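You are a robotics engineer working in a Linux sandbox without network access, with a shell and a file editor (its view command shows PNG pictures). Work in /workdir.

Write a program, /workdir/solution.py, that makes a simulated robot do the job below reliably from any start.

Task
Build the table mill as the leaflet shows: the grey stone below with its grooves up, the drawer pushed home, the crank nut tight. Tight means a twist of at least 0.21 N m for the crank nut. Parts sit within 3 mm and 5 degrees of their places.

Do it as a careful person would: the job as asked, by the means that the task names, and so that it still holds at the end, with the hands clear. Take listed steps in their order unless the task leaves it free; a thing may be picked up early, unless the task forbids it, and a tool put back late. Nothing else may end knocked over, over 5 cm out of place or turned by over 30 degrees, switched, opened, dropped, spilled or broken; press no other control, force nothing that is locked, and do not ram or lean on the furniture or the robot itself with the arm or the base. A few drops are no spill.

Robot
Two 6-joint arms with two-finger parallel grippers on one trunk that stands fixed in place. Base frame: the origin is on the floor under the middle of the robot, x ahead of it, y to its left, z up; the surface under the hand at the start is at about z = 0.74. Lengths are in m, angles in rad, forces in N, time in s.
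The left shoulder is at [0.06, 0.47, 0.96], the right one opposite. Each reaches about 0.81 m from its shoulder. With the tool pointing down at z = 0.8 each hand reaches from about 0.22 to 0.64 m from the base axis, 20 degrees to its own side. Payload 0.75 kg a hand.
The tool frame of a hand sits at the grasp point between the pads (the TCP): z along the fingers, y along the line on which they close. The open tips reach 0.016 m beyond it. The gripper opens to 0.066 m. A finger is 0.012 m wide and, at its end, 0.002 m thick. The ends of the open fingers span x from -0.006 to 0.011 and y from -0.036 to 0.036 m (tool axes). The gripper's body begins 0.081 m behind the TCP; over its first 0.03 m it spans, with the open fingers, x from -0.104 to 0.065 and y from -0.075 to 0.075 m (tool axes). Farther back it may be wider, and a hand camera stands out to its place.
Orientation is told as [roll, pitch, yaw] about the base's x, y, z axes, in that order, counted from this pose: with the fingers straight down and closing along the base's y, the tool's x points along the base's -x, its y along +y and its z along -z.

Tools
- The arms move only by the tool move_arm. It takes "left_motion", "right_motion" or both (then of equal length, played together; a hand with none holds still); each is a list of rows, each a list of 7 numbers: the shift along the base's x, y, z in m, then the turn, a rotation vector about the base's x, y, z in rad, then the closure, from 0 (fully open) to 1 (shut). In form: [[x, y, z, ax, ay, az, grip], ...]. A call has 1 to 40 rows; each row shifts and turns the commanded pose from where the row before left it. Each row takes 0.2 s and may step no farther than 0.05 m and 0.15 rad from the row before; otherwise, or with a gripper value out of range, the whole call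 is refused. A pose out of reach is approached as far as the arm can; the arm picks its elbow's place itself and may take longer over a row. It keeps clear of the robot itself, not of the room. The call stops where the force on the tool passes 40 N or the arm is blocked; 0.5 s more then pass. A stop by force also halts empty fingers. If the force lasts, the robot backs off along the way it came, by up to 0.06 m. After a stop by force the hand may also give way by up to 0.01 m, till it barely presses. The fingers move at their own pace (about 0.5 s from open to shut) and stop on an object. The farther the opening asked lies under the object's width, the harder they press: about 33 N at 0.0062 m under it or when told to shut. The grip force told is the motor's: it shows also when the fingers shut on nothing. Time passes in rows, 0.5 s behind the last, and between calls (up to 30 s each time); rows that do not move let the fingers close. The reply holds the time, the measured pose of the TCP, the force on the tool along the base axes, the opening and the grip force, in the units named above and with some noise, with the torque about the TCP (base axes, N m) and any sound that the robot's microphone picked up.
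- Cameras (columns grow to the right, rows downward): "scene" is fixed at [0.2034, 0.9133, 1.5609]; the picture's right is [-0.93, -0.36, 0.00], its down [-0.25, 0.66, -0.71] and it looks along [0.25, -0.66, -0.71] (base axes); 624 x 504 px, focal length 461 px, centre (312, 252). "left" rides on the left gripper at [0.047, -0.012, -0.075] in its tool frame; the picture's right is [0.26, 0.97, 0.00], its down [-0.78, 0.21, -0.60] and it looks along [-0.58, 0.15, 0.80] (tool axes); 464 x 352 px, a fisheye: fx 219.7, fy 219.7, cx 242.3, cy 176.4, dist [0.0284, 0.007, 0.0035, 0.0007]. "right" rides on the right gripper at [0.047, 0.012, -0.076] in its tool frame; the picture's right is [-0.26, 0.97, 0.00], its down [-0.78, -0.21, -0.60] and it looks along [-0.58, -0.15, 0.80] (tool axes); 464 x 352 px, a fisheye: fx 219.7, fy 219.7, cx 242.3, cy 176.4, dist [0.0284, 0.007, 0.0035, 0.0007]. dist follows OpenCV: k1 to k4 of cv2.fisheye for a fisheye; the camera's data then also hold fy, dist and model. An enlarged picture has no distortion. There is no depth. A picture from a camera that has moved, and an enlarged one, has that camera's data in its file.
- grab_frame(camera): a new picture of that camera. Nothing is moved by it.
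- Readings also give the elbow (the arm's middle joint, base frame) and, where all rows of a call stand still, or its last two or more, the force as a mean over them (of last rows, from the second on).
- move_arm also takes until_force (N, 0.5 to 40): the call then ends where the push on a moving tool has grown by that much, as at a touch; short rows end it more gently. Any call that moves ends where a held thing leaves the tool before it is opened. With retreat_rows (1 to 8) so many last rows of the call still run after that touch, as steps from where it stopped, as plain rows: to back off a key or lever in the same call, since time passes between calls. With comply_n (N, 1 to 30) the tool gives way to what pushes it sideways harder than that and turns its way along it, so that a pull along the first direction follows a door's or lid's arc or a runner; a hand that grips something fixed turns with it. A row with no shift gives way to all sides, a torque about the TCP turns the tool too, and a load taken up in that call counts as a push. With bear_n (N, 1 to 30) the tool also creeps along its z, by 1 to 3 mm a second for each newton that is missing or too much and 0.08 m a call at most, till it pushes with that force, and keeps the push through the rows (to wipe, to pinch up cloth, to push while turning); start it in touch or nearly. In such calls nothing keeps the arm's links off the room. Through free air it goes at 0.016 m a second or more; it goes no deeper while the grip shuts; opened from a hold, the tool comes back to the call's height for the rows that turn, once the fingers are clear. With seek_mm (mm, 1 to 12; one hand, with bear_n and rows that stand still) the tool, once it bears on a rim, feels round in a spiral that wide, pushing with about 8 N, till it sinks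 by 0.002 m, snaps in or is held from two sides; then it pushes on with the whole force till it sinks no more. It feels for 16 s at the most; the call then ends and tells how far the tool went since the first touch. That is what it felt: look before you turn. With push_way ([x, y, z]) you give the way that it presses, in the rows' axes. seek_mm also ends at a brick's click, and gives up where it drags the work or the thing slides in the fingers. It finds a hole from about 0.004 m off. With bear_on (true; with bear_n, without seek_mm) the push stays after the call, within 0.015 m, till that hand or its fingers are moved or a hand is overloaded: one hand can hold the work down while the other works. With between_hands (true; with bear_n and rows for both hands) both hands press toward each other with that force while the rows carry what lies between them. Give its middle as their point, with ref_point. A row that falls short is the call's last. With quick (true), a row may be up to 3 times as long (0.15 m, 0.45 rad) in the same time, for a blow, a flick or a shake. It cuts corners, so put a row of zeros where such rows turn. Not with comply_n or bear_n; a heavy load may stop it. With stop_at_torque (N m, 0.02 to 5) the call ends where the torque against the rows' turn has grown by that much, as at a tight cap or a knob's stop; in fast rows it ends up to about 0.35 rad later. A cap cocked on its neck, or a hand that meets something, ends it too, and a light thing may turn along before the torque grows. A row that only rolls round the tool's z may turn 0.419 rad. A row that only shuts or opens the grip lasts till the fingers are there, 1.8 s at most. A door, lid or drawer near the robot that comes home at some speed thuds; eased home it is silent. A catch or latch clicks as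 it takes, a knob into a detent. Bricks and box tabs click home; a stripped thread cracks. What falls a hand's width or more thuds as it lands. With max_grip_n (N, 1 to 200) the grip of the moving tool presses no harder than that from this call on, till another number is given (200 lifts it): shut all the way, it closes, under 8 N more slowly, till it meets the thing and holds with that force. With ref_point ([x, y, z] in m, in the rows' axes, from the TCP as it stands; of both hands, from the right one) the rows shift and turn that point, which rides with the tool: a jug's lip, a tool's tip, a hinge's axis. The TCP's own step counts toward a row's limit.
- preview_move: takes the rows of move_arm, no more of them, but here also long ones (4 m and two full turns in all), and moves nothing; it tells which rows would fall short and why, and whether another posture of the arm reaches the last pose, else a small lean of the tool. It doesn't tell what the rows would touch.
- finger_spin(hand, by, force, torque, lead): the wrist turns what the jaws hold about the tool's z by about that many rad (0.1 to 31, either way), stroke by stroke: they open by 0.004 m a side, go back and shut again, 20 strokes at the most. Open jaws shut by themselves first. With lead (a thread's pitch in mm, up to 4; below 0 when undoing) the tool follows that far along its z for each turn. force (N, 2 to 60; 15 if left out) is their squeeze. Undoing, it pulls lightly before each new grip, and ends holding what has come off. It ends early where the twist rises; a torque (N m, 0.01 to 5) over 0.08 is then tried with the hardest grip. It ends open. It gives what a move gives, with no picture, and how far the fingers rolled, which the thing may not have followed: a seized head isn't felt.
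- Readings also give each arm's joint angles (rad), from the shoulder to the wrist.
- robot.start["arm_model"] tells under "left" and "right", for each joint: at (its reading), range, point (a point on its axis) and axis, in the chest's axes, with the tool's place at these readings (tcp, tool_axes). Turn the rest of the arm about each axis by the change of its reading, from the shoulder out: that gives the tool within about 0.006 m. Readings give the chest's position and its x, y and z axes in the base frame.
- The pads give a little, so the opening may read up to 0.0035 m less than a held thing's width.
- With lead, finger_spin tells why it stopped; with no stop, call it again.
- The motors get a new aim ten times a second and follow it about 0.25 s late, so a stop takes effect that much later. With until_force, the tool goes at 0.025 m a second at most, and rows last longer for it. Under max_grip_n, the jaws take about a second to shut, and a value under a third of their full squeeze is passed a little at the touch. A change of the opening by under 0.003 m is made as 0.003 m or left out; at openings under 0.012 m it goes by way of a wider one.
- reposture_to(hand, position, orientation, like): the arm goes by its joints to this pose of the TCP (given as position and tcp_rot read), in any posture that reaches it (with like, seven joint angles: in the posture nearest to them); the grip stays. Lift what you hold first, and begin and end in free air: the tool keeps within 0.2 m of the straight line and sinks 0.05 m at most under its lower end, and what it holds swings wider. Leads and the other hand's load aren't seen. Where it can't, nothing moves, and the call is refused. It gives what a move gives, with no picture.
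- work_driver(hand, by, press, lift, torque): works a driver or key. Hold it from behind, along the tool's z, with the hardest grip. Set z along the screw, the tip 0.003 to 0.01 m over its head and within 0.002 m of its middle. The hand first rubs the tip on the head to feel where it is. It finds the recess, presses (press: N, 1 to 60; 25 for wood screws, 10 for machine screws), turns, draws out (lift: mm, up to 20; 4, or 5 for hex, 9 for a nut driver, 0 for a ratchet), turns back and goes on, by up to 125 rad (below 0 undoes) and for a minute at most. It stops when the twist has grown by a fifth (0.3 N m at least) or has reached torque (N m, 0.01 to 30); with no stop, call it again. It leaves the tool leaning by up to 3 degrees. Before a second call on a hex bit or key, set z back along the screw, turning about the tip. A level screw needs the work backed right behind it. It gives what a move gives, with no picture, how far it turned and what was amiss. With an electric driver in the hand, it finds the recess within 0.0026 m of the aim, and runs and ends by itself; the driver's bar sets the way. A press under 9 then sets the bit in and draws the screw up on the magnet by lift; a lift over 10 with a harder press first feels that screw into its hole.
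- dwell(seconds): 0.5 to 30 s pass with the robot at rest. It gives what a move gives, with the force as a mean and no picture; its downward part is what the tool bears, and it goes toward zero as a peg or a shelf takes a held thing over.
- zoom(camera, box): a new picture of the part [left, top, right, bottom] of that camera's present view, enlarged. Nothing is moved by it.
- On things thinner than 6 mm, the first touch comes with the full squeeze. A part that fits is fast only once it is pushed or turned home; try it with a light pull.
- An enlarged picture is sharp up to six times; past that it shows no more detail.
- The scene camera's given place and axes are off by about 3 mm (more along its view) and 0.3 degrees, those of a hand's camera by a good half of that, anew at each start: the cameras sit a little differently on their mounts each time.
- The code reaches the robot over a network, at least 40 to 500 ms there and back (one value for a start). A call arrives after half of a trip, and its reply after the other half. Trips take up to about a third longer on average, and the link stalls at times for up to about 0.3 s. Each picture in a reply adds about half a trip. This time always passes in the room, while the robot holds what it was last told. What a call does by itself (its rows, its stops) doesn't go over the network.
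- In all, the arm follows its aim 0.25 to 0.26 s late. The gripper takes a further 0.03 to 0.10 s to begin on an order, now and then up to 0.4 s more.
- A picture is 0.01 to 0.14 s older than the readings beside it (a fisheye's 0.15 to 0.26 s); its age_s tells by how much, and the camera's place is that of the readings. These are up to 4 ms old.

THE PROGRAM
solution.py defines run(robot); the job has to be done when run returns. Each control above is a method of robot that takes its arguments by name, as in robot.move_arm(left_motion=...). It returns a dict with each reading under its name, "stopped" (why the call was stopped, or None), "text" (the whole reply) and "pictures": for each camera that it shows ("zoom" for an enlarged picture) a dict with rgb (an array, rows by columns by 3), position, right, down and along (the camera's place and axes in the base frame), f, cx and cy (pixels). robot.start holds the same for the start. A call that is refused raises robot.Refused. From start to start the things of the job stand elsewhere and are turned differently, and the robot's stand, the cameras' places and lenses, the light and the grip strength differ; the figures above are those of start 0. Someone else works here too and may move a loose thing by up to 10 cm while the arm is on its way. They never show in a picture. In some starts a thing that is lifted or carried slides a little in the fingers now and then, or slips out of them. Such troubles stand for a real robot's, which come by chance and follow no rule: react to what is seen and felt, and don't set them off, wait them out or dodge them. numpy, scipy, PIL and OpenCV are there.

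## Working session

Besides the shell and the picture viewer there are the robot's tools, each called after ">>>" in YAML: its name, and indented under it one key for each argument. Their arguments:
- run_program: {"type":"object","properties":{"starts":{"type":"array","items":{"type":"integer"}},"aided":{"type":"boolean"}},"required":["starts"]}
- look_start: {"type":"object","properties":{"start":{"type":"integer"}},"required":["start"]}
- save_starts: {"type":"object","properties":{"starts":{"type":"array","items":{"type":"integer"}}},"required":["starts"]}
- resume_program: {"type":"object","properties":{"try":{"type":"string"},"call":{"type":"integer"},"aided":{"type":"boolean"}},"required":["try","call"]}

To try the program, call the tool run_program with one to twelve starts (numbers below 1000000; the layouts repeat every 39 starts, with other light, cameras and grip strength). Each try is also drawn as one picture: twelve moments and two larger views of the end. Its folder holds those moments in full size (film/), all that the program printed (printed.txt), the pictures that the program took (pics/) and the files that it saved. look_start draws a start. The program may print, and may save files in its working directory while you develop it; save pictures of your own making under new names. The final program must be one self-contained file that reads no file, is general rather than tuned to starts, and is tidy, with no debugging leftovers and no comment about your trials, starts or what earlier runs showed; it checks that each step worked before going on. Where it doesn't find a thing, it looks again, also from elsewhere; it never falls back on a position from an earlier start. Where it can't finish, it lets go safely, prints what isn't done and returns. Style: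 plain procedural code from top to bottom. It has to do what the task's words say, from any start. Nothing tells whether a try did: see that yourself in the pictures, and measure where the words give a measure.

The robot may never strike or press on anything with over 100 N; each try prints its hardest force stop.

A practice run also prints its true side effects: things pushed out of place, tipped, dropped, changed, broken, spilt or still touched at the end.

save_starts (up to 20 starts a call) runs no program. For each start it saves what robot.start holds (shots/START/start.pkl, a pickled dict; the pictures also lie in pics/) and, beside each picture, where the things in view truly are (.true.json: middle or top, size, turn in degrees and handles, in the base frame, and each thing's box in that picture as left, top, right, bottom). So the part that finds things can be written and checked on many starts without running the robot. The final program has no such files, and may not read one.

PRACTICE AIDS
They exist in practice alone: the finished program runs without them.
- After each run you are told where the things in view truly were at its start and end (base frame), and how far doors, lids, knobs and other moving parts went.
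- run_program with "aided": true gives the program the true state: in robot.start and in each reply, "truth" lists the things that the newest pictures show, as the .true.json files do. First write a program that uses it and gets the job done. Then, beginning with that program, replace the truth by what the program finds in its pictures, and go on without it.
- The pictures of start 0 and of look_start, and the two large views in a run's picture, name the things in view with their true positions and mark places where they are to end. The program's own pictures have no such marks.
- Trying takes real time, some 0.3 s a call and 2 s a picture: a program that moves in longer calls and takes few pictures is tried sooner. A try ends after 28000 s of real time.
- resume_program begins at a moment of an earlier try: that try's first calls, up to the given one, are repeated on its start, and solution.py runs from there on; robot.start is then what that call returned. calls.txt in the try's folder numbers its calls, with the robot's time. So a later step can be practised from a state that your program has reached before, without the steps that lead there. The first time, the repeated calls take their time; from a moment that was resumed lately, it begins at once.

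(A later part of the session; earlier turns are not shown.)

>>> run_program:
  starts: [60,63,64,67,68,69,71,72,74,75,76,77]

```text
start 60: the program ran to its end; ended at 2027 s after 1432 calls; force stops 0; side effects: none; picture: runs/047_start60/film.png
truly, at the start (base frame, m): flour drawer middle [0.299, -0.07, 0.768], turned -89.0 degrees; bed stone middle [0.56, 0.335, 0.764], turned -90.0 degrees; mill spindle middle [0.35, 0.52, 0.784], turned -90.0 degrees; iron rynd middle [0.32, 0.329, 0.759], turned -155.0 degrees; runner stone middle [0.415, 0.335, 0.767], turned -90.0 degrees; stone case middle [0.583, 0.486, 0.789], turned -159.0 degrees; brass damsel middle [0.399, 0.561, 0.779], turned -23.0 degrees; turned leg middle [0.35, -0.165, 0.817], turned -90.0 degrees; turned leg middle [0.35, -0.215, 0.817], turned -90.0 degrees; turned leg middle [0.35, -0.265, 0.817], turned -90.0 degrees; turned leg middle [0.35, -0.315, 0.817], turned -90.0 degrees; hopper frame middle [0.549, -0.3, 0.758], turned -133.0 degrees; mill hopper middle [0.6, -0.102, 0.788], turned 53.0 degrees; hopper lid middle [0.468, -0.101, 0.767], turned -2.0 degrees; crank handle middle [0.31, 0.597, 0.772], turned 39.0 degrees; crank nut middle [0.36, 0.025, 0.761], turned -90.0 degrees
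truly, at the end (base frame, m): flour drawer middle [0.467, 0.153, 0.776], turned -90.0 degrees; runner stone middle [0.524, 0.155, 0.853], turned 17.0 degrees; stone case middle [0.525, 0.155, 0.849], turned -180.0 degrees; brass damsel middle [0.526, 0.153, 0.877], turned 8.0 degrees; turned leg middle [0.594, 0.086, 0.862], turned -30.0 degrees; turned leg middle [0.594, 0.222, 0.862], turned -105.0 degrees; turned leg middle [0.458, 0.222, 0.862], turned -122.0 degrees; turned leg middle [0.457, 0.087, 0.862], turned 28.0 degrees; hopper frame middle [0.526, 0.154, 0.918], turned -90.0 degrees; mill hopper middle [0.526, 0.154, 0.946], turned -180.0 degrees; hopper lid middle [0.527, 0.153, 0.99], turned 0.0 degrees; crank handle middle [0.526, 0.005, 0.841], turned -89.0 degrees; crank nut middle [0.525, 0.014, 0.841], turned -134.0 degrees
The mill is built and its nut is tight.

start 63: the program ran to its end; ended at 2344 s after 1578 calls; force stops 0; side effects: none; picture: runs/047_start63/film.png
truly, at the start (base frame, m): flour drawer middle [0.345, -0.111, 0.768], turned 97.0 degrees; bed stone middle [0.546, 0.346, 0.764], turned 176.0 degrees; mill spindle middle [0.35, 0.52, 0.784], turned -90.0 degrees; iron rynd middle [0.294, 0.571, 0.759], turned 6.0 degrees; runner stone middle [0.415, 0.335, 0.767], turned -90.0 degrees; stone case middle [0.571, 0.52, 0.789], turned 16.0 degrees; brass damsel middle [0.469, 0.455, 0.779], turned 80.0 degrees; turned leg middle [0.35, -0.165, 0.817], turned -90.0 degrees; turned leg middle [0.35, -0.215, 0.817], turned -90.0 degrees; turned leg middle [0.35, -0.265, 0.817], turned -90.0 degrees; turned leg middle [0.35, -0.315, 0.817], turned -90.0 degrees; hopper frame middle [0.59, -0.26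, 0.758], turned -177.0 degrees; mill hopper middle [0.565, -0.105, 0.788], turned -90.0 degrees; hopper lid middle [0.455, -0.075, 0.767], turned -90.0 degrees; crank handle middle [0.289, 0.445, 0.775], turned 93.0 degrees; crank nut middle [0.36, 0.025, 0.761], turned -90.0 degrees
truly, at the end (base frame, m): flour drawer middle [0.467, 0.154, 0.776], turned -91.0 degrees; runner stone middle [0.526, 0.152, 0.853], turned -179.0 degrees; stone case middle [0.525, 0.153, 0.849], turned 0.0 degrees; turned leg middle [0.593, 0.084, 0.862], turned -32.0 degrees; turned leg middle [0.594, 0.22, 0.862], turned -106.0 degrees; turned leg middle [0.459, 0.221, 0.862], turned -119.0 degrees; turned leg middle [0.457, 0.085, 0.862], turned 29.0 degrees; hopper frame middle [0.526, 0.153, 0.918], turned -90.0 degrees; mill hopper middle [0.526, 0.152, 0.946], turned 0.0 degrees; hopper lid middle [0.526, 0.152, 0.99], turned -91.0 degrees; crank handle middle [0.524, 0.004, 0.841], turned -89.0 degrees; crank nut middle [0.524, 0.013, 0.841], turned -140.0 degrees
The mill is built and its nut is tight.

start 64: the program ran to its end; ended at 1955 s after 1397 calls; force stops 0; side effects: none; picture: runs/047_start64/film.png
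truly, at the start (base frame, m): flour drawer middle [0.333, -0.078, 0.768], turned 67.0 degrees; bed stone middle [0.602, 0.351, 0.764], turned 81.0 degrees; mill spindle middle [0.35, 0.52, 0.784], turned -90.0 degrees; iron rynd middle [0.339, 0.589, 0.756], turned 104.0 degrees; runner stone middle [0.415, 0.335, 0.767], turned -90.0 degrees; stone case middle [0.574, 0.57, 0.789], turned 38.0 degrees; brass damsel middle [0.443, 0.462, 0.779], turned -5.0 degrees; turned leg middle [0.35, -0.165, 0.817], turned -90.0 degrees; turned leg middle [0.35, -0.215, 0.817], turned -90.0 degrees; turned leg middle [0.35, -0.265, 0.817], turned -90.0 degrees; turned leg middle [0.35, -0.315, 0.817], turned -90.0 degrees; hopper frame middle [0.577, -0.304, 0.758], turned -153.0 degrees; mill hopper middle [0.565, -0.105, 0.788], turned -90.0 degrees; hopper lid middle [0.455, -0.075, 0.767], turned -90.0 degrees; crank handle middle [0.292, 0.446, 0.775], turned -114.0 degrees; crank nut middle [0.36, 0.025, 0.761], turned -90.0 degrees
truly, at the end (base frame, m): flour drawer middle [0.467, 0.153, 0.776], turned -90.0 degrees; stone case middle [0.524, 0.155, 0.849], turned 0.0 degrees; turned leg middle [0.593, 0.087, 0.862], turned -29.0 degrees; turned leg middle [0.594, 0.223, 0.862], turned -104.0 degrees; turned leg middle [0.457, 0.223, 0.862], turned 17.0 degrees; turned leg middle [0.457, 0.086, 0.862], turned -149.0 degrees; hopper frame middle [0.525, 0.155, 0.918], turned -90.0 degrees; mill hopper middle [0.526, 0.155, 0.946], turned 90.0 degrees; hopper lid middle [0.526, 0.155, 0.99], turned -90.0 degrees; crank handle middle [0.524, 0.006, 0.841], turned -92.0 degrees; crank nut middle [0.525, 0.015, 0.841], turned -133.0 degrees
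The mill is built and its nut is tight.

start 67: the program ran to its end; ended at 2003 s after 1394 calls; force stops 0; side effects: none; picture: runs/047_start67/film.png
truly, at the start (base frame, m): flour drawer middle [0.288, -0.123, 0.768], turned -17.0 degrees; bed stone middle [0.529, 0.369, 0.764], turned -106.0 degrees; mill spindle middle [0.35, 0.52, 0.784], turned -90.0 degrees; iron rynd middle [0.385, 0.457, 0.759], turned 129.0 degrees; runner stone middle [0.304, 0.215, 0.767], turned 92.0 degrees; stone case middle [0.589, 0.56, 0.787], turned 40.0 degrees; brass damsel middle [0.45, 0.481, 0.779], turned 157.0 degrees; turned leg middle [0.35, -0.165, 0.817], turned -90.0 degrees; turned leg middle [0.35, -0.215, 0.817], turned -90.0 degrees; turned leg middle [0.35, -0.265, 0.817], turned -90.0 degrees; turned leg middle [0.35, -0.315, 0.817], turned -90.0 degrees; hopper frame middle [0.581, -0.279, 0.758], turned 171.0 degrees; mill hopper middle [0.581, -0.109, 0.788], turned -94.0 degrees; hopper lid middle [0.44, -0.106, 0.767], turned 176.0 degrees; crank handle middle [0.376, 0.342, 0.775], turned -48.0 degrees; crank nut middle [0.36, 0.025, 0.761], turned -90.0 degrees
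truly, at the end (base frame, m): flour drawer middle [0.467, 0.154, 0.776], turned -90.0 degrees; runner stone middle [0.524, 0.155, 0.853], turned 1.0 degrees; stone case middle [0.524, 0.156, 0.849], turned 0.0 degrees; brass damsel middle [0.524, 0.155, 0.877], turned -171.0 degrees; turned leg middle [0.594, 0.088, 0.862], turned -30.0 degrees; turned leg middle [0.593, 0.223, 0.862], turned -91.0 degrees; turned leg middle [0.457, 0.223, 0.862], turned -119.0 degrees; turned leg middle [0.457, 0.087, 0.862], turned -150.0 degrees; hopper frame middle [0.525, 0.156, 0.918], turned -90.0 degrees; mill hopper middle [0.525, 0.155, 0.946], turned 90.0 degrees; hopper lid middle [0.524, 0.155, 0.99], turned -180.0 degrees; crank handle middle [0.527, 0.007, 0.841], turned -76.0 degrees; crank nut middle [0.526, 0.015, 0.841], turned -133.0 degrees
The mill is built and its nut is tight.

start 68: the program ran to its end; ended at 1970 s after 1435 calls; force stops 0; side effects: none; picture: runs/047_start68/film.png
truly, at the start (base frame, m): flour drawer middle [0.339, 0.035, 0.768], turned -65.0 degrees; bed stone middle [0.622, 0.318, 0.764], turned -157.0 degrees; mill spindle middle [0.4, 0.47, 0.784], turned -90.0 degrees; iron rynd middle [0.373, 0.197, 0.759], turned -85.0 degrees; runner stone middle [0.465, 0.285, 0.767], turned -90.0 degrees; stone case middle [0.579, 0.485, 0.789], turned 77.0 degrees; brass damsel middle [0.404, 0.512, 0.779], turned 114.0 degrees; turned leg middle [0.4, -0.215, 0.817], turned -90.0 degrees; turned leg middle [0.4, -0.265, 0.817], turned -90.0 degrees; turned leg middle [0.4, -0.315, 0.817], turned -90.0 degrees; turned leg middle [0.4, -0.365, 0.817], turned -90.0 degrees; hopper frame middle [0.542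, -0.374, 0.758], turned 13.0 degrees; mill hopper middle [0.615, -0.155, 0.788], turned -90.0 degrees; hopper lid middle [0.505, -0.125, 0.767], turned -90.0 degrees; crank handle middle [0.342, 0.294, 0.775], turned 108.0 degrees; crank nut middle [0.41, -0.025, 0.761], turned -90.0 degrees
truly, at the end (base frame, m): flour drawer middle [0.517, 0.104, 0.776], turned -90.0 degrees; runner stone middle [0.575, 0.104, 0.853], turned -178.0 degrees; stone case middle [0.574, 0.105, 0.849], turned 0.0 degrees; brass damsel middle [0.574, 0.106, 0.877], turned 160.0 degrees; turned leg middle [0.643, 0.037, 0.862], turned 2.0 degrees; turned leg middle [0.643, 0.172, 0.862], turned -88.0 degrees; turned leg middle [0.507, 0.172, 0.862], turned -34.0 degrees; turned leg middle [0.507, 0.036, 0.862], turned -150.0 degrees; hopper frame middle [0.575, 0.104, 0.918], turned 91.0 degrees; mill hopper middle [0.574, 0.104, 0.946], turned 0.0 degrees; hopper lid middle [0.574, 0.104, 0.99], turned -90.0 degrees; crank handle middle [0.575, -0.045, 0.841], turned -88.0 degrees
The mill is built and its nut is tight.

start 69: the program ran to its end; ended at 2922 s after 1682 calls; force stops 0; side effects: none; picture: runs/047_start69/film.png
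truly, at the start (base frame, m): flour drawer middle [0.295, -0.069, 0.768], turned 92.0 degrees; bed stone middle [0.542, 0.34, 0.764], turned -15.0 degrees; mill spindle middle [0.35, 0.52, 0.784], turned -90.0 degrees; iron rynd middle [0.316, 0.33, 0.759], turned 56.0 degrees; runner stone middle [0.415, 0.335, 0.767], turned -90.0 degrees; stone case middle [0.557, 0.55, 0.789], turned -178.0 degrees; brass damsel middle [0.485, 0.429, 0.779], turned 36.0 degrees; turned leg middle [0.35, -0.165, 0.817], turned -90.0 degrees; turned leg middle [0.35, -0.215, 0.817], turned -90.0 degrees; turned leg middle [0.35, -0.265, 0.817], turned -90.0 degrees; turned leg middle [0.35, -0.315, 0.817], turned -90.0 degrees; hopper frame middle [0.575, -0.299, 0.758], turned 165.0 degrees; mill hopper middle [0.565, -0.105, 0.788], turned -90.0 degrees; hopper lid middle [0.455, -0.075, 0.767], turned -90.0 degrees; crank handle middle [0.295, 0.224, 0.775], turned -106.0 degrees; crank nut middle [0.36, 0.025, 0.761], turned -90.0 degrees
truly, at the end (base frame, m): flour drawer middle [0.467, 0.153, 0.776], turned -90.0 degrees; stone case middle [0.524, 0.155, 0.849], turned 180.0 degrees; turned leg middle [0.593, 0.087, 0.862], turned -29.0 degrees; turned leg middle [0.593, 0.223, 0.862], turned -91.0 degrees; turned leg middle [0.458, 0.223, 0.862], turned 29.0 degrees; turned leg middle [0.457, 0.087, 0.862], turned 29.0 degrees; hopper frame middle [0.525, 0.155, 0.918], turned -90.0 degrees; mill hopper middle [0.524, 0.156, 0.946], turned 0.0 degrees; hopper lid middle [0.525, 0.155, 0.99], turned -90.0 degrees; crank handle middle [0.529, 0.007, 0.841], turned -60.0 degrees; crank nut middle [0.525, 0.015, 0.841], turned -136.0 degrees
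Trying anew: the bed is not where it should be.
Trying anew: the crank is not to be found.
Trying anew: no hand can get at the crank.
Trying anew: the crank is not to be found.
Trying anew: the crank is not where it should be.
Trying anew: the crank is not where it should be.
Trying anew: the crank is not where it should be.
Trying anew: the crank is not where it should be.
Trying anew: the crank has moved.
Trying anew: the crank is not where it should be.
Not done: crank.

start 71: the program ran to its end; ended at 502 s after 384 calls; force stops 0; side effects: none; picture: runs/047_start71/film.png
truly, at the start (base frame, m): flour drawer middle [0.308, -0.028, 0.768], turned 179.0 degrees; bed stone middle [0.587, 0.339, 0.764], turned -98.0 degrees; mill spindle middle [0.35, 0.52, 0.784], turned -90.0 degrees; iron rynd middle [0.285, 0.332, 0.759], turned 112.0 degrees; runner stone middle [0.42, 0.327, 0.767], turned 46.0 degrees; stone case middle [0.534, 0.554, 0.789], turned -110.0 degrees; brass damsel middle [0.553, 0.421, 0.779], turned -22.0 degrees; turned leg middle [0.35, -0.165, 0.817], turned -90.0 degrees; turned leg middle [0.35, -0.215, 0.817], turned -90.0 degrees; turned leg middle [0.35, -0.265, 0.817], turned -90.0 degrees; turned leg middle [0.35, -0.315, 0.817], turned -90.0 degrees; hopper frame middle [0.487, -0.307, 0.758], turned -104.0 degrees; mill hopper middle [0.602, -0.136, 0.788], turned 175.0 degrees; hopper lid middle [0.455, -0.075, 0.767], turned -90.0 degrees; crank handle middle [0.315, 0.183, 0.775], turned -68.0 degrees; crank nut middle [0.36, 0.025, 0.761], turned -90.0 degrees
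truly, at the end (base frame, m): flour drawer middle [0.399, 0.155, 0.776], turned -91.0 degrees; bed stone middle [0.587, 0.339, 0.764], turned -98.0 degrees; mill spindle middle [0.35, 0.52, 0.784], turned -90.0 degrees; iron rynd middle [0.285, 0.332, 0.759], turned 112.0 degrees; runner stone middle [0.42, 0.327, 0.767], turned 46.0 degrees; stone case middle [0.534, 0.554, 0.789], turned -110.0 degrees; brass damsel middle [0.553, 0.421, 0.779], turned -22.0 degrees; turned leg middle [0.35, -0.165, 0.817], turned -90.0 degrees; turned leg middle [0.35, -0.215, 0.817], turned -90.0 degrees; turned leg middle [0.35, -0.265, 0.817], turned -90.0 degrees; turned leg middle [0.35, -0.315, 0.817], turned -90.0 degrees; hopper frame middle [0.487, -0.307, 0.758], turned -104.0 degrees; mill hopper middle [0.602, -0.136, 0.788], turned 175.0 degrees; hopper lid middle [0.455, -0.075, 0.767], turned -90.0 degrees; crank handle middle [0.315, 0.183, 0.775], turned -68.0 degrees; crank nut middle [0.36, 0.025, 0.761], turned -90.0 degrees
Trying anew: no hand can get at the drawer to push it.
Trying anew: no hand can get at the drawer to push it.
Trying anew: no hand can get at the drawer to push it.
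Trying anew: no hand can get at the drawer to push it.
Trying anew: no hand can get at the drawer to push it.
Trying anew: no hand can get at the drawer to push it.
Trying anew: no hand can get at the drawer to push it.
Trying anew: no hand can get at the drawer to push it.
Trying anew: no hand can get at the drawer to push it.
Not done: drawer, bed, spindle, rynd, runner, case, damsel, leg1, leg2, leg3, leg4, frame, hopper, crank, lid, nut, tightening.

start 72: the program ran to its end; ended at 2119 s after 1462 calls; force stops 0; side effects: none; picture: runs/047_start72/film.png
truly, at the start (base frame, m): flour drawer middle [0.35, 0.116, 0.768], turned 59.0 degrees; bed stone middle [0.61, 0.285, 0.764], turned -90.0 degrees; mill spindle middle [0.4, 0.47, 0.784], turned -90.0 degrees; iron rynd middle [0.322, 0.531, 0.756], turned -4.0 degrees; runner stone middle [0.457, 0.349, 0.767], turned -167.0 degrees; stone case middle [0.534, 0.505, 0.789], turned -89.0 degrees; brass damsel middle [0.35, 0.478, 0.779], turned 29.0 degrees; turned leg middle [0.4, -0.215, 0.817], turned -90.0 degrees; turned leg middle [0.4, -0.265, 0.817], turned -90.0 degrees; turned leg middle [0.4, -0.315, 0.817], turned -90.0 degrees; turned leg middle [0.4, -0.365, 0.817], turned -90.0 degrees; hopper frame middle [0.628, -0.387, 0.758], turned 29.0 degrees; mill hopper middle [0.622, -0.183, 0.788], turned -89.0 degrees; hopper lid middle [0.505, -0.125, 0.767], turned -90.0 degrees; crank handle middle [0.358, 0.229, 0.775], turned -96.0 degrees; crank nut middle [0.41, -0.025, 0.761], turned -90.0 degrees
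truly, at the end (base frame, m): flour drawer middle [0.517, 0.103, 0.776], turned -90.0 degrees; stone case middle [0.575, 0.105, 0.849], turned 179.0 degrees; turned leg middle [0.643, 0.037, 0.862], turned -64.0 degrees; turned leg middle [0.643, 0.173, 0.862], turned -103.0 degrees; turned leg middle [0.507, 0.173, 0.862], turned 110.0 degrees; turned leg middle [0.507, 0.036, 0.862], turned -151.0 degrees; hopper frame middle [0.575, 0.105, 0.918], turned 90.0 degrees; mill hopper middle [0.575, 0.104, 0.946], turned 0.0 degrees; hopper lid middle [0.576, 0.105, 0.99], turned -90.0 degrees; crank handle middle [0.576, -0.044, 0.841], turned -88.0 degrees; crank nut middle [0.576, -0.035, 0.841], turned -133.0 degrees
The mill is built and its nut is tight.

start 74: the program ran to its end; ended at 2257 s after 1489 calls; force stops 0; side effects: none; picture: runs/047_start74/film.png
truly, at the start (base frame, m): flour drawer middle [0.316, -0.061, 0.768], turned 22.0 degrees; bed stone middle [0.611, 0.357, 0.764], turned -104.0 degrees; mill spindle middle [0.35, 0.52, 0.784], turned -90.0 degrees; iron rynd middle [0.344, 0.569, 0.759], turned 113.0 degrees; runner stone middle [0.412, 0.403, 0.767], turned -176.0 degrees; stone case middle [0.593, 0.556, 0.787], turned -103.0 degrees; brass damsel middle [0.457, 0.521, 0.779], turned -75.0 degrees; turned leg middle [0.35, -0.165, 0.817], turned -90.0 degrees; turned leg middle [0.35, -0.215, 0.817], turned -90.0 degrees; turned leg middle [0.35, -0.265, 0.817], turned -90.0 degrees; turned leg middle [0.35, -0.315, 0.817], turned -90.0 degrees; hopper frame middle [0.5, -0.318, 0.758], turned -79.0 degrees; mill hopper middle [0.629, -0.101, 0.788], turned -178.0 degrees; hopper lid middle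 [0.455, -0.075, 0.767], turned -90.0 degrees; crank handle middle [0.316, 0.336, 0.775], turned -90.0 degrees; crank nut middle [0.36, 0.025, 0.761], turned -90.0 degrees
truly, at the end (base frame, m): flour drawer middle [0.466, 0.156, 0.776], turned -92.0 degrees; runner stone middle [0.523, 0.156, 0.853], turned 18.0 degrees; stone case middle [0.526, 0.155, 0.849], turned 180.0 degrees; turned leg middle [0.593, 0.223, 0.862], turned -89.0 degrees; turned leg middle [0.457, 0.224, 0.862], turned -121.0 degrees; turned leg middle [0.457, 0.087, 0.862], turned 28.0 degrees; hopper frame middle [0.525, 0.155, 0.918], turned -90.0 degrees; mill hopper middle [0.526, 0.155, 0.946], turned 0.0 degrees; hopper lid middle [0.525, 0.155, 0.99], turned -90.0 degrees; crank handle middle [0.525, 0.008, 0.841], turned -90.0 degrees; crank nut middle [0.525, 0.015, 0.841], turned -136.0 degrees
Trying anew: the left arm stopped in row 6 (left hand): the held thing left the tool.
Trying anew: the left arm stopped in row 13 (left hand): the held thing left the tool.
The mill is built and its nut is tight.

start 75: the program ran to its end; ended at 2545 s after 1562 calls; force stops 0; side effects: none; picture: runs/047_start75/film.png
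truly, at the start (base frame, m): flour drawer middle [0.283, -0.192, 0.768], turned 10.0 degrees; bed stone middle [0.56, 0.335, 0.764], turned -90.0 degrees; mill spindle middle [0.35, 0.52, 0.784], turned -90.0 degrees; iron rynd middle [0.291, 0.452, 0.759], turned -104.0 degrees; runner stone middle [0.415, 0.335, 0.767], turned -90.0 degrees; stone case middle [0.505, 0.476, 0.789], turned 16.0 degrees; brass damsel middle [0.332, 0.558, 0.779], turned 92.0 degrees; turned leg middle [0.35, -0.165, 0.817], turned -90.0 degrees; turned leg middle [0.35, -0.215, 0.817], turned -90.0 degrees; turned leg middle [0.35, -0.265, 0.817], turned -90.0 degrees; turned leg middle [0.35, -0.315, 0.817], turned -90.0 degrees; hopper frame middle [0.566, -0.313, 0.758], turned 138.0 degrees; mill hopper middle [0.565, -0.105, 0.788], turned -90.0 degrees; hopper lid middle [0.455, -0.075, 0.767], turned -90.0 degrees; crank handle middle [0.327, 0.292, 0.775], turned 93.0 degrees; crank nut middle [0.36, 0.025, 0.761], turned -90.0 degrees
truly, at the end (base frame, m): flour drawer middle [0.467, 0.154, 0.776], turned -90.0 degrees; runner stone middle [0.524, 0.156, 0.853], turned -27.0 degrees; stone case middle [0.524, 0.155, 0.849], turned 44.0 degrees; brass damsel middle [0.525, 0.153, 0.877], turned -176.0 degrees; turned leg middle [0.592, 0.086, 0.862], turned -31.0 degrees; turned leg middle [0.593, 0.222, 0.862], turned -91.0 degrees; turned leg middle [0.457, 0.222, 0.862], turned -119.0 degrees; turned leg middle [0.456, 0.086, 0.862], turned 28.0 degrees; hopper frame middle [0.525, 0.153, 0.918], turned -90.0 degrees; mill hopper middle [0.525, 0.153, 0.946], turned 0.0 degrees; hopper lid middle [0.526, 0.154, 0.99], turned -90.0 degrees; crank handle middle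 [0.523, 0.006, 0.841], turned -89.0 degrees; crank nut middle [0.524, 0.014, 0.841], turned -77.0 degrees
The mill is built and its nut is tight.

start 76: the program ran to its end; ended at 2451 s after 1376 calls; force stops 0; side effects: none; picture: runs/047_start76/film.png
truly, at the start (base frame, m): flour drawer middle [0.348, -0.08, 0.768], turned -90.0 degrees; bed stone middle [0.557, 0.374, 0.764], turned 81.0 degrees; mill spindle middle [0.35, 0.52, 0.784], turned -90.0 degrees; iron rynd middle [0.35, 0.445, 0.759], turned -90.0 degrees; runner stone middle [0.415, 0.335, 0.767], turned -90.0 degrees; stone case middle [0.488, 0.532, 0.789], turned 127.0 degrees; brass damsel middle [0.295, 0.532, 0.779], turned -13.0 degrees; turned leg middle [0.35, -0.165, 0.817], turned -90.0 degrees; turned leg middle [0.35, -0.215, 0.817], turned -90.0 degrees; turned leg middle [0.35, -0.265, 0.817], turned -90.0 degrees; turned leg middle [0.35, -0.315, 0.817], turned -90.0 degrees; hopper frame middle [0.539, -0.326, 0.758], turned 67.0 degrees; mill hopper middle [0.627, -0.101, 0.788], turned 37.0 degrees; hopper lid middle [0.455, -0.075, 0.767], turned -90.0 degrees; crank handle middle [0.332, 0.324, 0.775], turned 90.0 degrees; crank nut middle [0.36, 0.025, 0.761], turned -90.0 degrees
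truly, at the end (base frame, m): flour drawer middle [0.467, 0.154, 0.776], turned -90.0 degrees; runner stone middle [0.524, 0.156, 0.853], turned 136.0 degrees; stone case middle [0.525, 0.155, 0.849], turned 180.0 degrees; brass damsel middle [0.524, 0.155, 0.877], turned 169.0 degrees; turned leg middle [0.593, 0.087, 0.862], turned -30.0 degrees; turned leg middle [0.593, 0.222, 0.862], turned -104.0 degrees; turned leg middle [0.457, 0.223, 0.862], turned -120.0 degrees; turned leg middle [0.457, 0.087, 0.862], turned -149.0 degrees; hopper frame middle [0.525, 0.155, 0.918], turned 90.0 degrees; mill hopper middle [0.526, 0.154, 0.946], turned 179.0 degrees; hopper lid middle [0.525, 0.155, 0.99], turned -91.0 degrees; crank handle middle [0.525, 0.007, 0.841], turned -91.0 degrees; crank nut middle [0.525, 0.015, 0.841], turned -136.0 degrees
Trying anew: the drawer is not where it should be.
The mill is built and its nut is tight.

start 77: the program ran to its end; ended at 2028 s after 1508 calls; force stops 0; side effects: none; picture: runs/047_start77/film.png
truly, at the start (base frame, m): flour drawer middle [0.332, -0.086, 0.768], turned 106.0 degrees; bed stone middle [0.56, 0.335, 0.764], turned -90.0 degrees; mill spindle middle [0.35, 0.52, 0.784], turned -90.0 degrees; iron rynd middle [0.301, 0.239, 0.759], turned 57.0 degrees; runner stone middle [0.411, 0.345, 0.767], turned 72.0 degrees; stone case middle [0.578, 0.516, 0.789], turned -27.0 degrees; brass damsel middle [0.41, 0.452, 0.779], turned 92.0 degrees; turned leg middle [0.35, -0.165, 0.817], turned -90.0 degrees; turned leg middle [0.35, -0.215, 0.817], turned -90.0 degrees; turned leg middle [0.35, -0.265, 0.817], turned -90.0 degrees; turned leg middle [0.35, -0.315, 0.817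], turned -90.0 degrees; hopper frame middle [0.586, -0.312, 0.758], turned -162.0 degrees; mill hopper middle [0.586, -0.096, 0.788], turned -19.0 degrees; hopper lid middle [0.455, -0.075, 0.767], turned -90.0 degrees; crank handle middle [0.293, 0.363, 0.775], turned -85.0 degrees; crank nut middle [0.36, 0.025, 0.761], turned -90.0 degrees
truly, at the end (base frame, m): flour drawer middle [0.468, 0.154, 0.776], turned -90.0 degrees; runner stone middle [0.525, 0.155, 0.853], turned -46.0 degrees; stone case middle [0.525, 0.155, 0.849], turned -45.0 degrees; turned leg middle [0.594, 0.087, 0.862], turned -30.0 degrees; turned leg middle [0.593, 0.222, 0.862], turned -103.0 degrees; turned leg middle [0.457, 0.222, 0.862], turned -147.0 degrees; turned leg middle [0.458, 0.086, 0.862], turned -150.0 degrees; hopper frame middle [0.525, 0.155, 0.918], turned -90.0 degrees; mill hopper middle [0.525, 0.154, 0.946], turned 90.0 degrees; hopper lid middle [0.525, 0.154, 0.99], turned -91.0 degrees; crank handle middle [0.526, 0.005, 0.841], turned -89.0 degrees; crank nut middle [0.526, 0.015, 0.841], turned -133.0 degrees
The mill is built and its nut is tight.
```

```bash
cd /workdir; ls; ls runs | tail -30; wc -l src/*
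```

```text
build.sh
dev
pics
runs
shots
solution.py
src
start0
tmp
040_start62
040_start66
040_start73
041_start58
042_start58
043_start58
044_start58
045_start58
046_start41
046_start44
046_start45
046_start46
046_start52
046_start54
046_start55
046_start56
046_start57
046_start59
047_start60
047_start63
047_start64
047_start67
047_start68
047_start69
047_start71
047_start72
047_start74
047_start75
047_start76
047_start77
   177 src/10_geom.py
   136 src/20_models.py
   211 src/30_vision.py
   278 src/40_arm.py
   177 src/50_look.py
   239 src/55_find.py
   471 src/60_plan.py
   257 src/70_act.py
   151 src/75_finish.py
   273 src/80_job.py
  2370 total
```

```bash
cd /workdir; cat src/75_finish.py
```

```text
# ---------------------------------------------------------------- the drawer and the nut

TIGHT = 0.34        # the twist that is put on the nut, N m; the task asks for 0.21
SWEEP = 44          # of one stroke on the nut, degrees
PAST_NUT = 0.038    # the opening at which the fingers swing back round the nut


def on_base(place, yaw=0):
    return PLACE['base'] @ pose(np.array(place) * MM, rot_z(yaw * DEG))


def push_drawer():
    """Pushes the drawer home with the fingertips on either side of its knob."""
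    opening, ahead = 0.026, PLACE['base'][:3, 0]
    front = apply(PLACE['drawer'], np.array([-25.2, 0, 20]) * MM)
    way = (on_base(DRAWER_HOME) - PLACE['drawer'])[:3, 3] @ ahead
    hands, others = list(ARM), fixed_bodies('drawer')
    turns = [PLACE['base'][:3, :3] @ pointing(0, tilt, roll) for tilt in (24, 32, 40, 48, 56) for roll in (0, 180)]
    corners = [max(np.array([[-1.6, 0, 16], [8.5, 0, 16]]) * MM, key=lambda p: R @ p @ ahead) for R in turns]
    tools = np.array([pose(front - R @ p, R) for R, p in zip(turns, corners)])
    stages = [shifted(tools, along * ahead + up * UP) for along, up in ((-0.015, 0.025), (-0.012, 0), (way, 0))]

    def check(h, k):
        return tightness(min(gap(hand_bodies(T[k], opening), others, floor=True) for T in stages)), (hands[h], k)

    plan = cheapest(np.array([np.max([strain(hand, T) for T in stages], 0) for hand in hands]), check, 16)[1]
    if plan is None:
        raise Setback('no hand can get at the drawer to push it')
    hand, k = plan
    make_room(OTHER[hand], posed_bodies(hand, [T[k] for T in stages], opening))
    ARM[hand]['grip'] = 1 - opening / FULL_OPENING
    travel(hand, stages[0][k])
    calibrate(snap(hand))
    settle(hand, stages[1][k], 2 * MM, corners[k], 4)
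    slide(hand, shifted(tools[k], -0.004 * ahead), 0.008, point=corners[k])
    if way > 0.012:
        slide(hand, shifted(tools[k], (way - 0.008) * ahead), 0.008, 5, corners[k], 0.1)
    left = slide(hand, shifted(tools[k], (way + 0.006) * ahead), 0.003, 2, corners[k], 0.1)
    PLACE['drawer'] = shifted(PLACE['drawer'], np.clip(way + 0.006 - left, 0, way) * ahead)
    slide(hand, shifted(tool_pose(hand), -0.035 * ahead + 0.015 * UP), 0.015, point=corners[k], askew=0.1)
    check_base()
    confirm('drawer', hand, [OTHER[hand], 'scene'], spread_of([4 * MM, 1 * MM, 0.5 * MM], 0.01))


def plan_strokes():
    """The hand, and its grasp on the nut, that can swing clockwise round the stud through a whole stroke."""
    hands, others, steps = list(ARM), fixed_bodies('nut'), range(SWEEP // 4 + 1)
    holds = np.array([[pose(14.5 * MM * UP, pointing(-az, tilt, roll)) @ pose([-2.5 * MM, 0, -12 * MM])
                       for tilt in range(14, 39, 3) for roll in (0, 180)] for az in range(0, 360, 4)])
    tools, known = on_base(NUT_HOME) @ holds, {}

    def room(k, i):
        if (k, i) not in known:
            known[k, i] = gap(hand_bodies(tools[k, i], PAST_NUT), others)
        return known[k, i]

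    def check(h, k, i):
        cost = 2 * tightness(min(room((k + step) % len(holds), i) for step in steps) - 1 * MM)
        if cost == np.inf:
            return cost, None
        more, away = way_out(hands[h], tools[k, i], PAST_NUT, (MESH['nut'], on_base(NUT_HOME)), others)
        return cost + more, (hands[h], holds[k, i], away)

    each = np.array([hold_costs(hand, 'nut', tools, 0.008) for hand in hands])
    plan = cheapest(np.max([np.roll(each, -step, 1) for step in steps], 0), check, 2000)[1]
    if plan is None:
        raise Setback('no hand has room to turn the nut')
    return plan


def tighten():
    """Runs the nut down its thread with a light grip, stroke by stroke, then turns it tight with a firm one."""
    hand, G, away = plan_strokes()
    arm, point = ARM[hand], inv(G)[:3, 3]
    bias = {0: np.zeros(6), SWEEP: np.zeros(6)}     # by how much the joints fall short at the ends of a stroke

    def height():
        return (PLACE['nut'] - on_base(NUT_HOME))[2, 3]

    def tool_at(angle):
        return shifted(on_base(NUT_HOME, -angle), height() * UP) @ G

    def swing(end):
        start = -rotvec((tool_pose(hand) @ inv(tool_at(0)))[:3, :3])[2] / DEG
        shares = np.linspace(0, 1, 9)[1:]
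        with suppress(Slip):
            follow(hand, [joints_for(hand, tool_at(start + s * (end - start))) + s * bias[end] for s in shares], 2)
            bias[end] += 0.6 * (joints_for(hand, tool_at(end)) - arm['q'])

    def twist_felt():
        return (arm['wrench'][3:] + np.cross((tool_pose(hand) - PLACE['nut'])[:3, 3], arm['wrench'][:3]))[2]

    def wring(wanted):
        """One stroke with the hardest grip, which ends where that twist is felt. Returns whether it was."""
        set_opening(hand, 0, max_grip_n=200)
        twists = [0.0]
        for step in np.diff([joints_for(hand, tool_at(angle)) for angle in range(0, SWEEP + 1, 4)], axis=0):
            if np.mean(twists[-2:]) < wanted:
                with suppress(Slip):
                    follow(hand, [arm['q'] + step / 2, arm['q'] + step], 2)
                twists.append(twist_felt())
        set_opening(hand, PAST_NUT)
        return np.mean(twists[-2:]) >= wanted

    def look():
        check_base()
        turns = [twist(np.r_[0, 0, 0, angle * UP], middle('nut')) for angle in (-0.35, 0.35)]
        if not measure('nut', views('nut', hand), spread_of([0.6 * MM, 0.6 * MM, 1 * MM], [0, 0, 0.25]),
                       motions=turns):
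            raise Setback('the nut is not to be made out on its stud')

    PLACE['nut'] = pose(PLACE['nut'][:3, 3], rot_z(heading(PLACE['nut'][:3, 0])))
    busy = posed_bodies(hand, [tool_at(0), tool_at(SWEEP), shifted(tool_at(0), away)], PAST_NUT)
    make_room(OTHER[hand], busy)
    arm['grip'] = 1 - PAST_NUT / FULL_OPENING
    travel(hand, shifted(tool_at(0), away))
    try:
        look()
        for share in (0.9, 0.4):
            settle(hand, shifted(tool_at(0), share * away), 2.5 * MM, point, 3)
        look()
        slide(hand, tool_at(0), 0.007, point=point)
        settle(hand, tool_at(0), 1.2 * MM, point, 3)
        friction, spare = [], 10
        for stroke in range(120):
            set_opening(hand, 0, max_grip_n=6)
            swing(SWEEP)
            friction.append(twist_felt())
            set_opening(hand, PAST_NUT)
            swing(0)
            if stroke % 4 == 0:
                look()
            spare -= height() < 2 * MM
            if spare == 0:
                break
        else:
            raise Setback('the nut does not run down its thread')
        for stroke in range(10):
            look()
            settle(hand, tool_at(0), 1.2 * MM, point, 3)
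            tight = wring(np.percentile(friction, 25) + max(TIGHT - 0.02 * stroke, 0.26))
            check_base()
            swing(0)
            if tight:
                return
        raise Setback('the nut does not get tight')
    finally:
        set_opening(hand, PAST_NUT, max_grip_n=200)
        back_away(hand, PAST_NUT, away)
```

```bash
cd /workdir; cat src/80_job.py
```

```text
# ---------------------------------------------------------------- keeping track

LOOKS = [((0.34, 0.42, 0.96), 0, 0.1, 0), ((0.46, 0.44, 0.96), 0, 0.25, -1.3), ((0.50, 0.24, 0.97), -0.45, 0.45, 0),
         ((0.40, 0.12, 0.98), -1.3, 0.35, 0), ((0.33, 0.20, 0.98), -0.7, 0.0, 1.3)]


def look_round(hand):
    """Takes the hand over its half of the mat, and learns the errors of its camera and arm. Returns the pictures."""
    side, arm, pics = 1 if hand == 'left' else -1, ARM[hand], []
    for k, (p, az, tilt, roll) in enumerate(LOOKS):
        arm['grip'] = 0.0 if k % 2 == 0 else 0.5
        R = rot_z(side * az) @ rot_y(-tilt) @ TOOL_DOWN @ rot_z(side * roll)
        travel(hand, pose(np.multiply(p, [1, side, 1]), R))
        pics.append((snap(hand), arm['width'], arm['q']))
    calibrate_mount(hand, [(pic, width) for pic, width, _ in pics])
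    for pic, width, q in pics:
        arm['width'] = width
        take_reading(hand, chain(hand, q)[0])
        pic.update(T=lens_of(hand)['T'], robot=robot_in_view(hand))
        pic['sure'] = calibrate(pic)
    go_home(hand)
    return [with_areas(pic) for pic, _, _ in pics if pic['sure']]


def loose():
    return [name for name in STEPS if name in PLACE and name not in RIG['mounted'] and not holder(name)]


def review(names, pics):
    """Measures the parts anew, and forgets the places of those that the pictures don't bear out."""
    for name in names:
        near = [pic for pic in pics if shows(pic, middle(name))]
        if not measure(name, near, lying_prior(name, PLACE[name]), enough=0):
            forget(name)


def look_down(centre):
    """Pictures of that square of the table from the nearer free hand: one, or none if it can't get there."""
    hand = min(ARM, key=lambda h: norm(ARM[h]['shoulder'] - centre) + bool(ARM[h]['held']))
    T = plan_lookout(hand, grid(centre, 0.7 * TILE, 0.03), arm_bodies(OTHER[hand]), np.zeros(3), 0.9)
    vias = None if T is None or ARM[hand]['held'] else plan_way(hand, joints_for(hand, T))
    if vias is None:
        return []
    ARM[hand]['grip'] = 0.0
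    pass_through(hand, vias)
    pic = snap(hand)
    calibrate(pic)
    return [with_areas(pic)]


def search(pics):
    """Looks for the missing parts in the pictures, then square by square, also from nearby and for fallen ones."""
    doubtful = find_in(pics)
    last_seen = [RIG['lost'].get(name, PLACE['base'])[:3, 3] for name in missing()]
    for centre in sorted(tile_centres(), key=lambda c: min((norm(c - p) for p in last_seen), default=0)):
        if missing():
            pics = pics + look_down(centre)
            here = [dict(pic, areas=[area for area in pic['areas'] if norm(area[0] - centre) < TILE]) for pic in pics]
            here = [pic for pic in here if pic['areas']]
            doubtful += find_in(here, fallen=True)
    accept(doubtful, 0.28)


def survey():
    """Finds the base and all parts, and gets to know the cameras and arms."""
    for hand, arm in ARM.items():
        choose_home(hand)
        follow(hand, np.linspace(arm['q'], joints_for(hand, arm['home']), 24)[1:])
    PLACE.clear()
    find_kit()
    tiles = scene_tiles()
    calibrate_scene(tiles)
    PLACE.update({f'leg{k + 1}': T for k, T in enumerate(leg_stands()[:4])}, spindle=PLACE['block'])
    found = find_in(tiles)
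    pics = tiles + look_round('left') + look_round('right')
    found = [judged(name, T, pics) for merit, T, name in found if merit > 0.15]
    for _, _, name in found:
        PLACE.pop(name, None)
    accept(found)
    review(loose(), pics)
    search(pics)


def astray():
    """The mounted parts that the scene camera ought to see in their places, and doesn't."""
    pic = snap('scene', apply(PLACE['base'], [-0.02, -0.03, 0.1]), 0.19)
    fits = {name: align([pic], bodies_of([name]), all_but(name), middle(name), spread_of(1 * MM, 0.01), 0)
            for name in RIG['mounted']}
    return [name for name, fit in fits.items()
            if fit['count'] >= 60 and fit['score'] < 0.25 and share_seen('scene', name) > 0.2]


def inspect():
    """Strikes off the mounted parts that are not to be seen in their places even with both arms out of the way."""
    if astray():
        for hand in ARM:
            go_home(hand)
        find_base()
        for name in astray():
            RIG['mounted'].remove(name)
            forget(name)


def take_stock():
    """Gets the hands clear, and finds out anew what they hold and where everything is."""
    for hand, arm in ARM.items():
        if arm['held'] and arm['width'] < SHUT:
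            forget(arm['held'])
            arm['held'] = None
        for _ in range(4):
            if gap(load_bodies(hand, arm['q']), fixed_bodies(arm['held']), 0.02, True) < 0.015:
                lift(hand, 0.025)
        if not arm['held']:
            go_home(hand)
    find_base()
    inspect()
    for hand, arm in ARM.items():
        if arm['held']:
            try:
                check_hold(hand, ['scene'])
            except Setback:
                put_away(hand)
                go_home(hand)
    tiles = scene_tiles()
    review([name for name in loose() if share_seen('scene', name) > 0.5], tiles)
    search(tiles)


def all_in_place():
    """Whether the loose parts that the scene camera sees still lie where they did."""
    pics = [snap('scene', apply(PLACE['mat'], [-0.05, y, 0]), 0.27) for y in (-0.27, 0.27)]
    for name in loose():
        near = [pic for pic in pics if pic and shows(pic, middle(name))]
        if near and share_seen('scene', name) > 0.7:
            prior = lying_prior(name, PLACE[name])
            if (fitted(name, PLACE[name], near, prior, middle(name), 0)[0] < 0.45
                    and not measure(name, views(name, None, ['scene']), prior)):
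                return False
    return True


# ---------------------------------------------------------------- the job

def seat_of(name):
    return on_base(STEPS[name][0], -90 if name == 'crank' else 0)


def sits(name, seat, share=0.75):
    """Whether the part is at that seat, to this share of the 3 mm and 5 degrees that the task allows."""
    centre = MESH[kind(name)]['centre']
    off = difference(PLACE[name] @ pose(centre), seat @ pose(centre))
    fold = FOLD[kind(name)]
    yaw = 0 if fold == ROUND else wrap(heading((inv(seat) @ PLACE[name])[:3, 0]), 2 * np.pi / fold)
    yaw *= 1.4 if name == 'crank' else 1    # the nut may drag it along a little
    return norm(off[:3] * [1, 1, 0.7]) < share * 3 * MM and np.hypot(yaw, lean(PLACE[name])) < share * 5 * DEG


def is_set(name, share=0.75):
    """Whether the part has been set in its place: the drawer anywhere on its runners, the nut on its stud."""
    if name not in PLACE or holder(name):
        return False
    off = (inv(seat_of(name)) @ PLACE[name])[:3, 3]
    if name == 'nut':
        return norm(off[:2]) < 2.5 * MM and off[2] < 3.5 * MM and lean(PLACE['nut']) < 0.1
    if name == 'drawer':
        return -0.01 < off[0] < 0.08 and sits(name, seat_of(name) @ pose([off[0], 0, 0]), 1.2)
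    return sits(name, seat_of(name), share)


def bearer_offset(name, seat):
    """How far aside of the seat the tips stand over which the part has to go."""
    if name not in BEARERS:
        return 0
    things, height = BEARERS[name]
    return (np.mean([apply(PLACE[thing], height * MM * UP) for thing in things], 0) - seat[:3, 3]) * [1, 1, 0]


def mount(name):
    """Gets the part onto its seat, by way of the other hand or of a stop on the mat if need be."""
    clear, entry = np.array(STEPS[name][1:]) * MM
    if not all_in_place():
        take_stock()
    tries = 0
    for move in range(12):
        if name not in PLACE:
            raise Setback(f'the {kind(name)} is not to be found')
        seat, hand = seat_of(name), holder(name)
        seats, rise = seat @ twins(name), clear + 0.02
        if hand is None:
            if is_set(name, 0.7 + 0.1 * tries + 0.1 * RIG['whim']):
                return
            taking = plan_fetching(name, seats, rise)[1]
            if taking is None:
                forget(name)
                raise Setback(f'no hand can get at the {kind(name)}')
            take(name, taking, max(0.045, rise * (norm((PLACE[name] - seat)[:2, 3]) < 0.02)))
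            continue
        cost, plan = plan_setting(hand, name, seats, rise)
        other, passing = plan_passing(hand, name, finishing(name, seats, rise)) if cost > 12 else (np.inf, None)
        other += 1 + move
        if other < cost and 'taking' in passing:
            hand_over(hand, passing)
        elif other < cost:
            set_down(hand, passing, *[dict(leg=15, spindle=25).get(kind(name), 5) * MM] * 2)
        elif plan:
            set_down(hand, plan, clear, entry, bearer_offset(name, seat))
            tries += not holder(name)
            check_base()
        else:
            put_away(hand)
            raise Setback(f'the {kind(name)} had to be laid down again')
    raise Setback(f'the {kind(name)} does not come to sit right')


def fit_drawer():
    if not is_set('drawer'):
        mount('drawer')
    for tries in range(3):
        push_drawer()
        if sits('drawer', on_base(DRAWER_HOME), 0.7 + 0.1 * tries):
            return
    raise Setback('the drawer does not go home')


def undone():
    return [name for name in STEPS if name not in RIG['mounted']] + ([] if RIG['tight'] else ['tightening'])


def next_step():
    """Does the first of the leaflet's steps that is still to be done, and looks the mill over."""
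    name = undone()[0]
    for hand, arm in ARM.items():
        if arm['held'] not in (None, name):
            put_away(hand)
    if name == 'tightening':
        tighten()
        RIG['tight'] = True
        for hand in ARM:
            go_home(hand)
    else:
        fit_drawer() if name == 'drawer' else mount(name)
        RIG['mounted'].append(name)
    inspect()


def persist(step):
    """Tries a step until it works, taking stock after each setback. Returns whether it did."""
    for attempt in range(9):
        RIG['whim'] = 0.5 * attempt
        try:
            if attempt and step is not survey:
                take_stock()
            if undone():
                step()
            return True
        except (Setback, RIG['robot'].Refused) as setback:
            print(f'Trying anew: {setback}.')
    return False


def run(robot):
    connect(robot)
    for step in [survey] + [next_step] * (len(STEPS) + 8):
        if not undone() or not persist(step):
            break
    for hand, arm in ARM.items():
        with suppress(Setback, robot.Refused):
            if arm['held']:
                put_away(hand)
            go_home(hand)
    print('Not done: ' + ', '.join(undone()) + '.' if undone() else 'The mill is built and its nut is tight.')
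```

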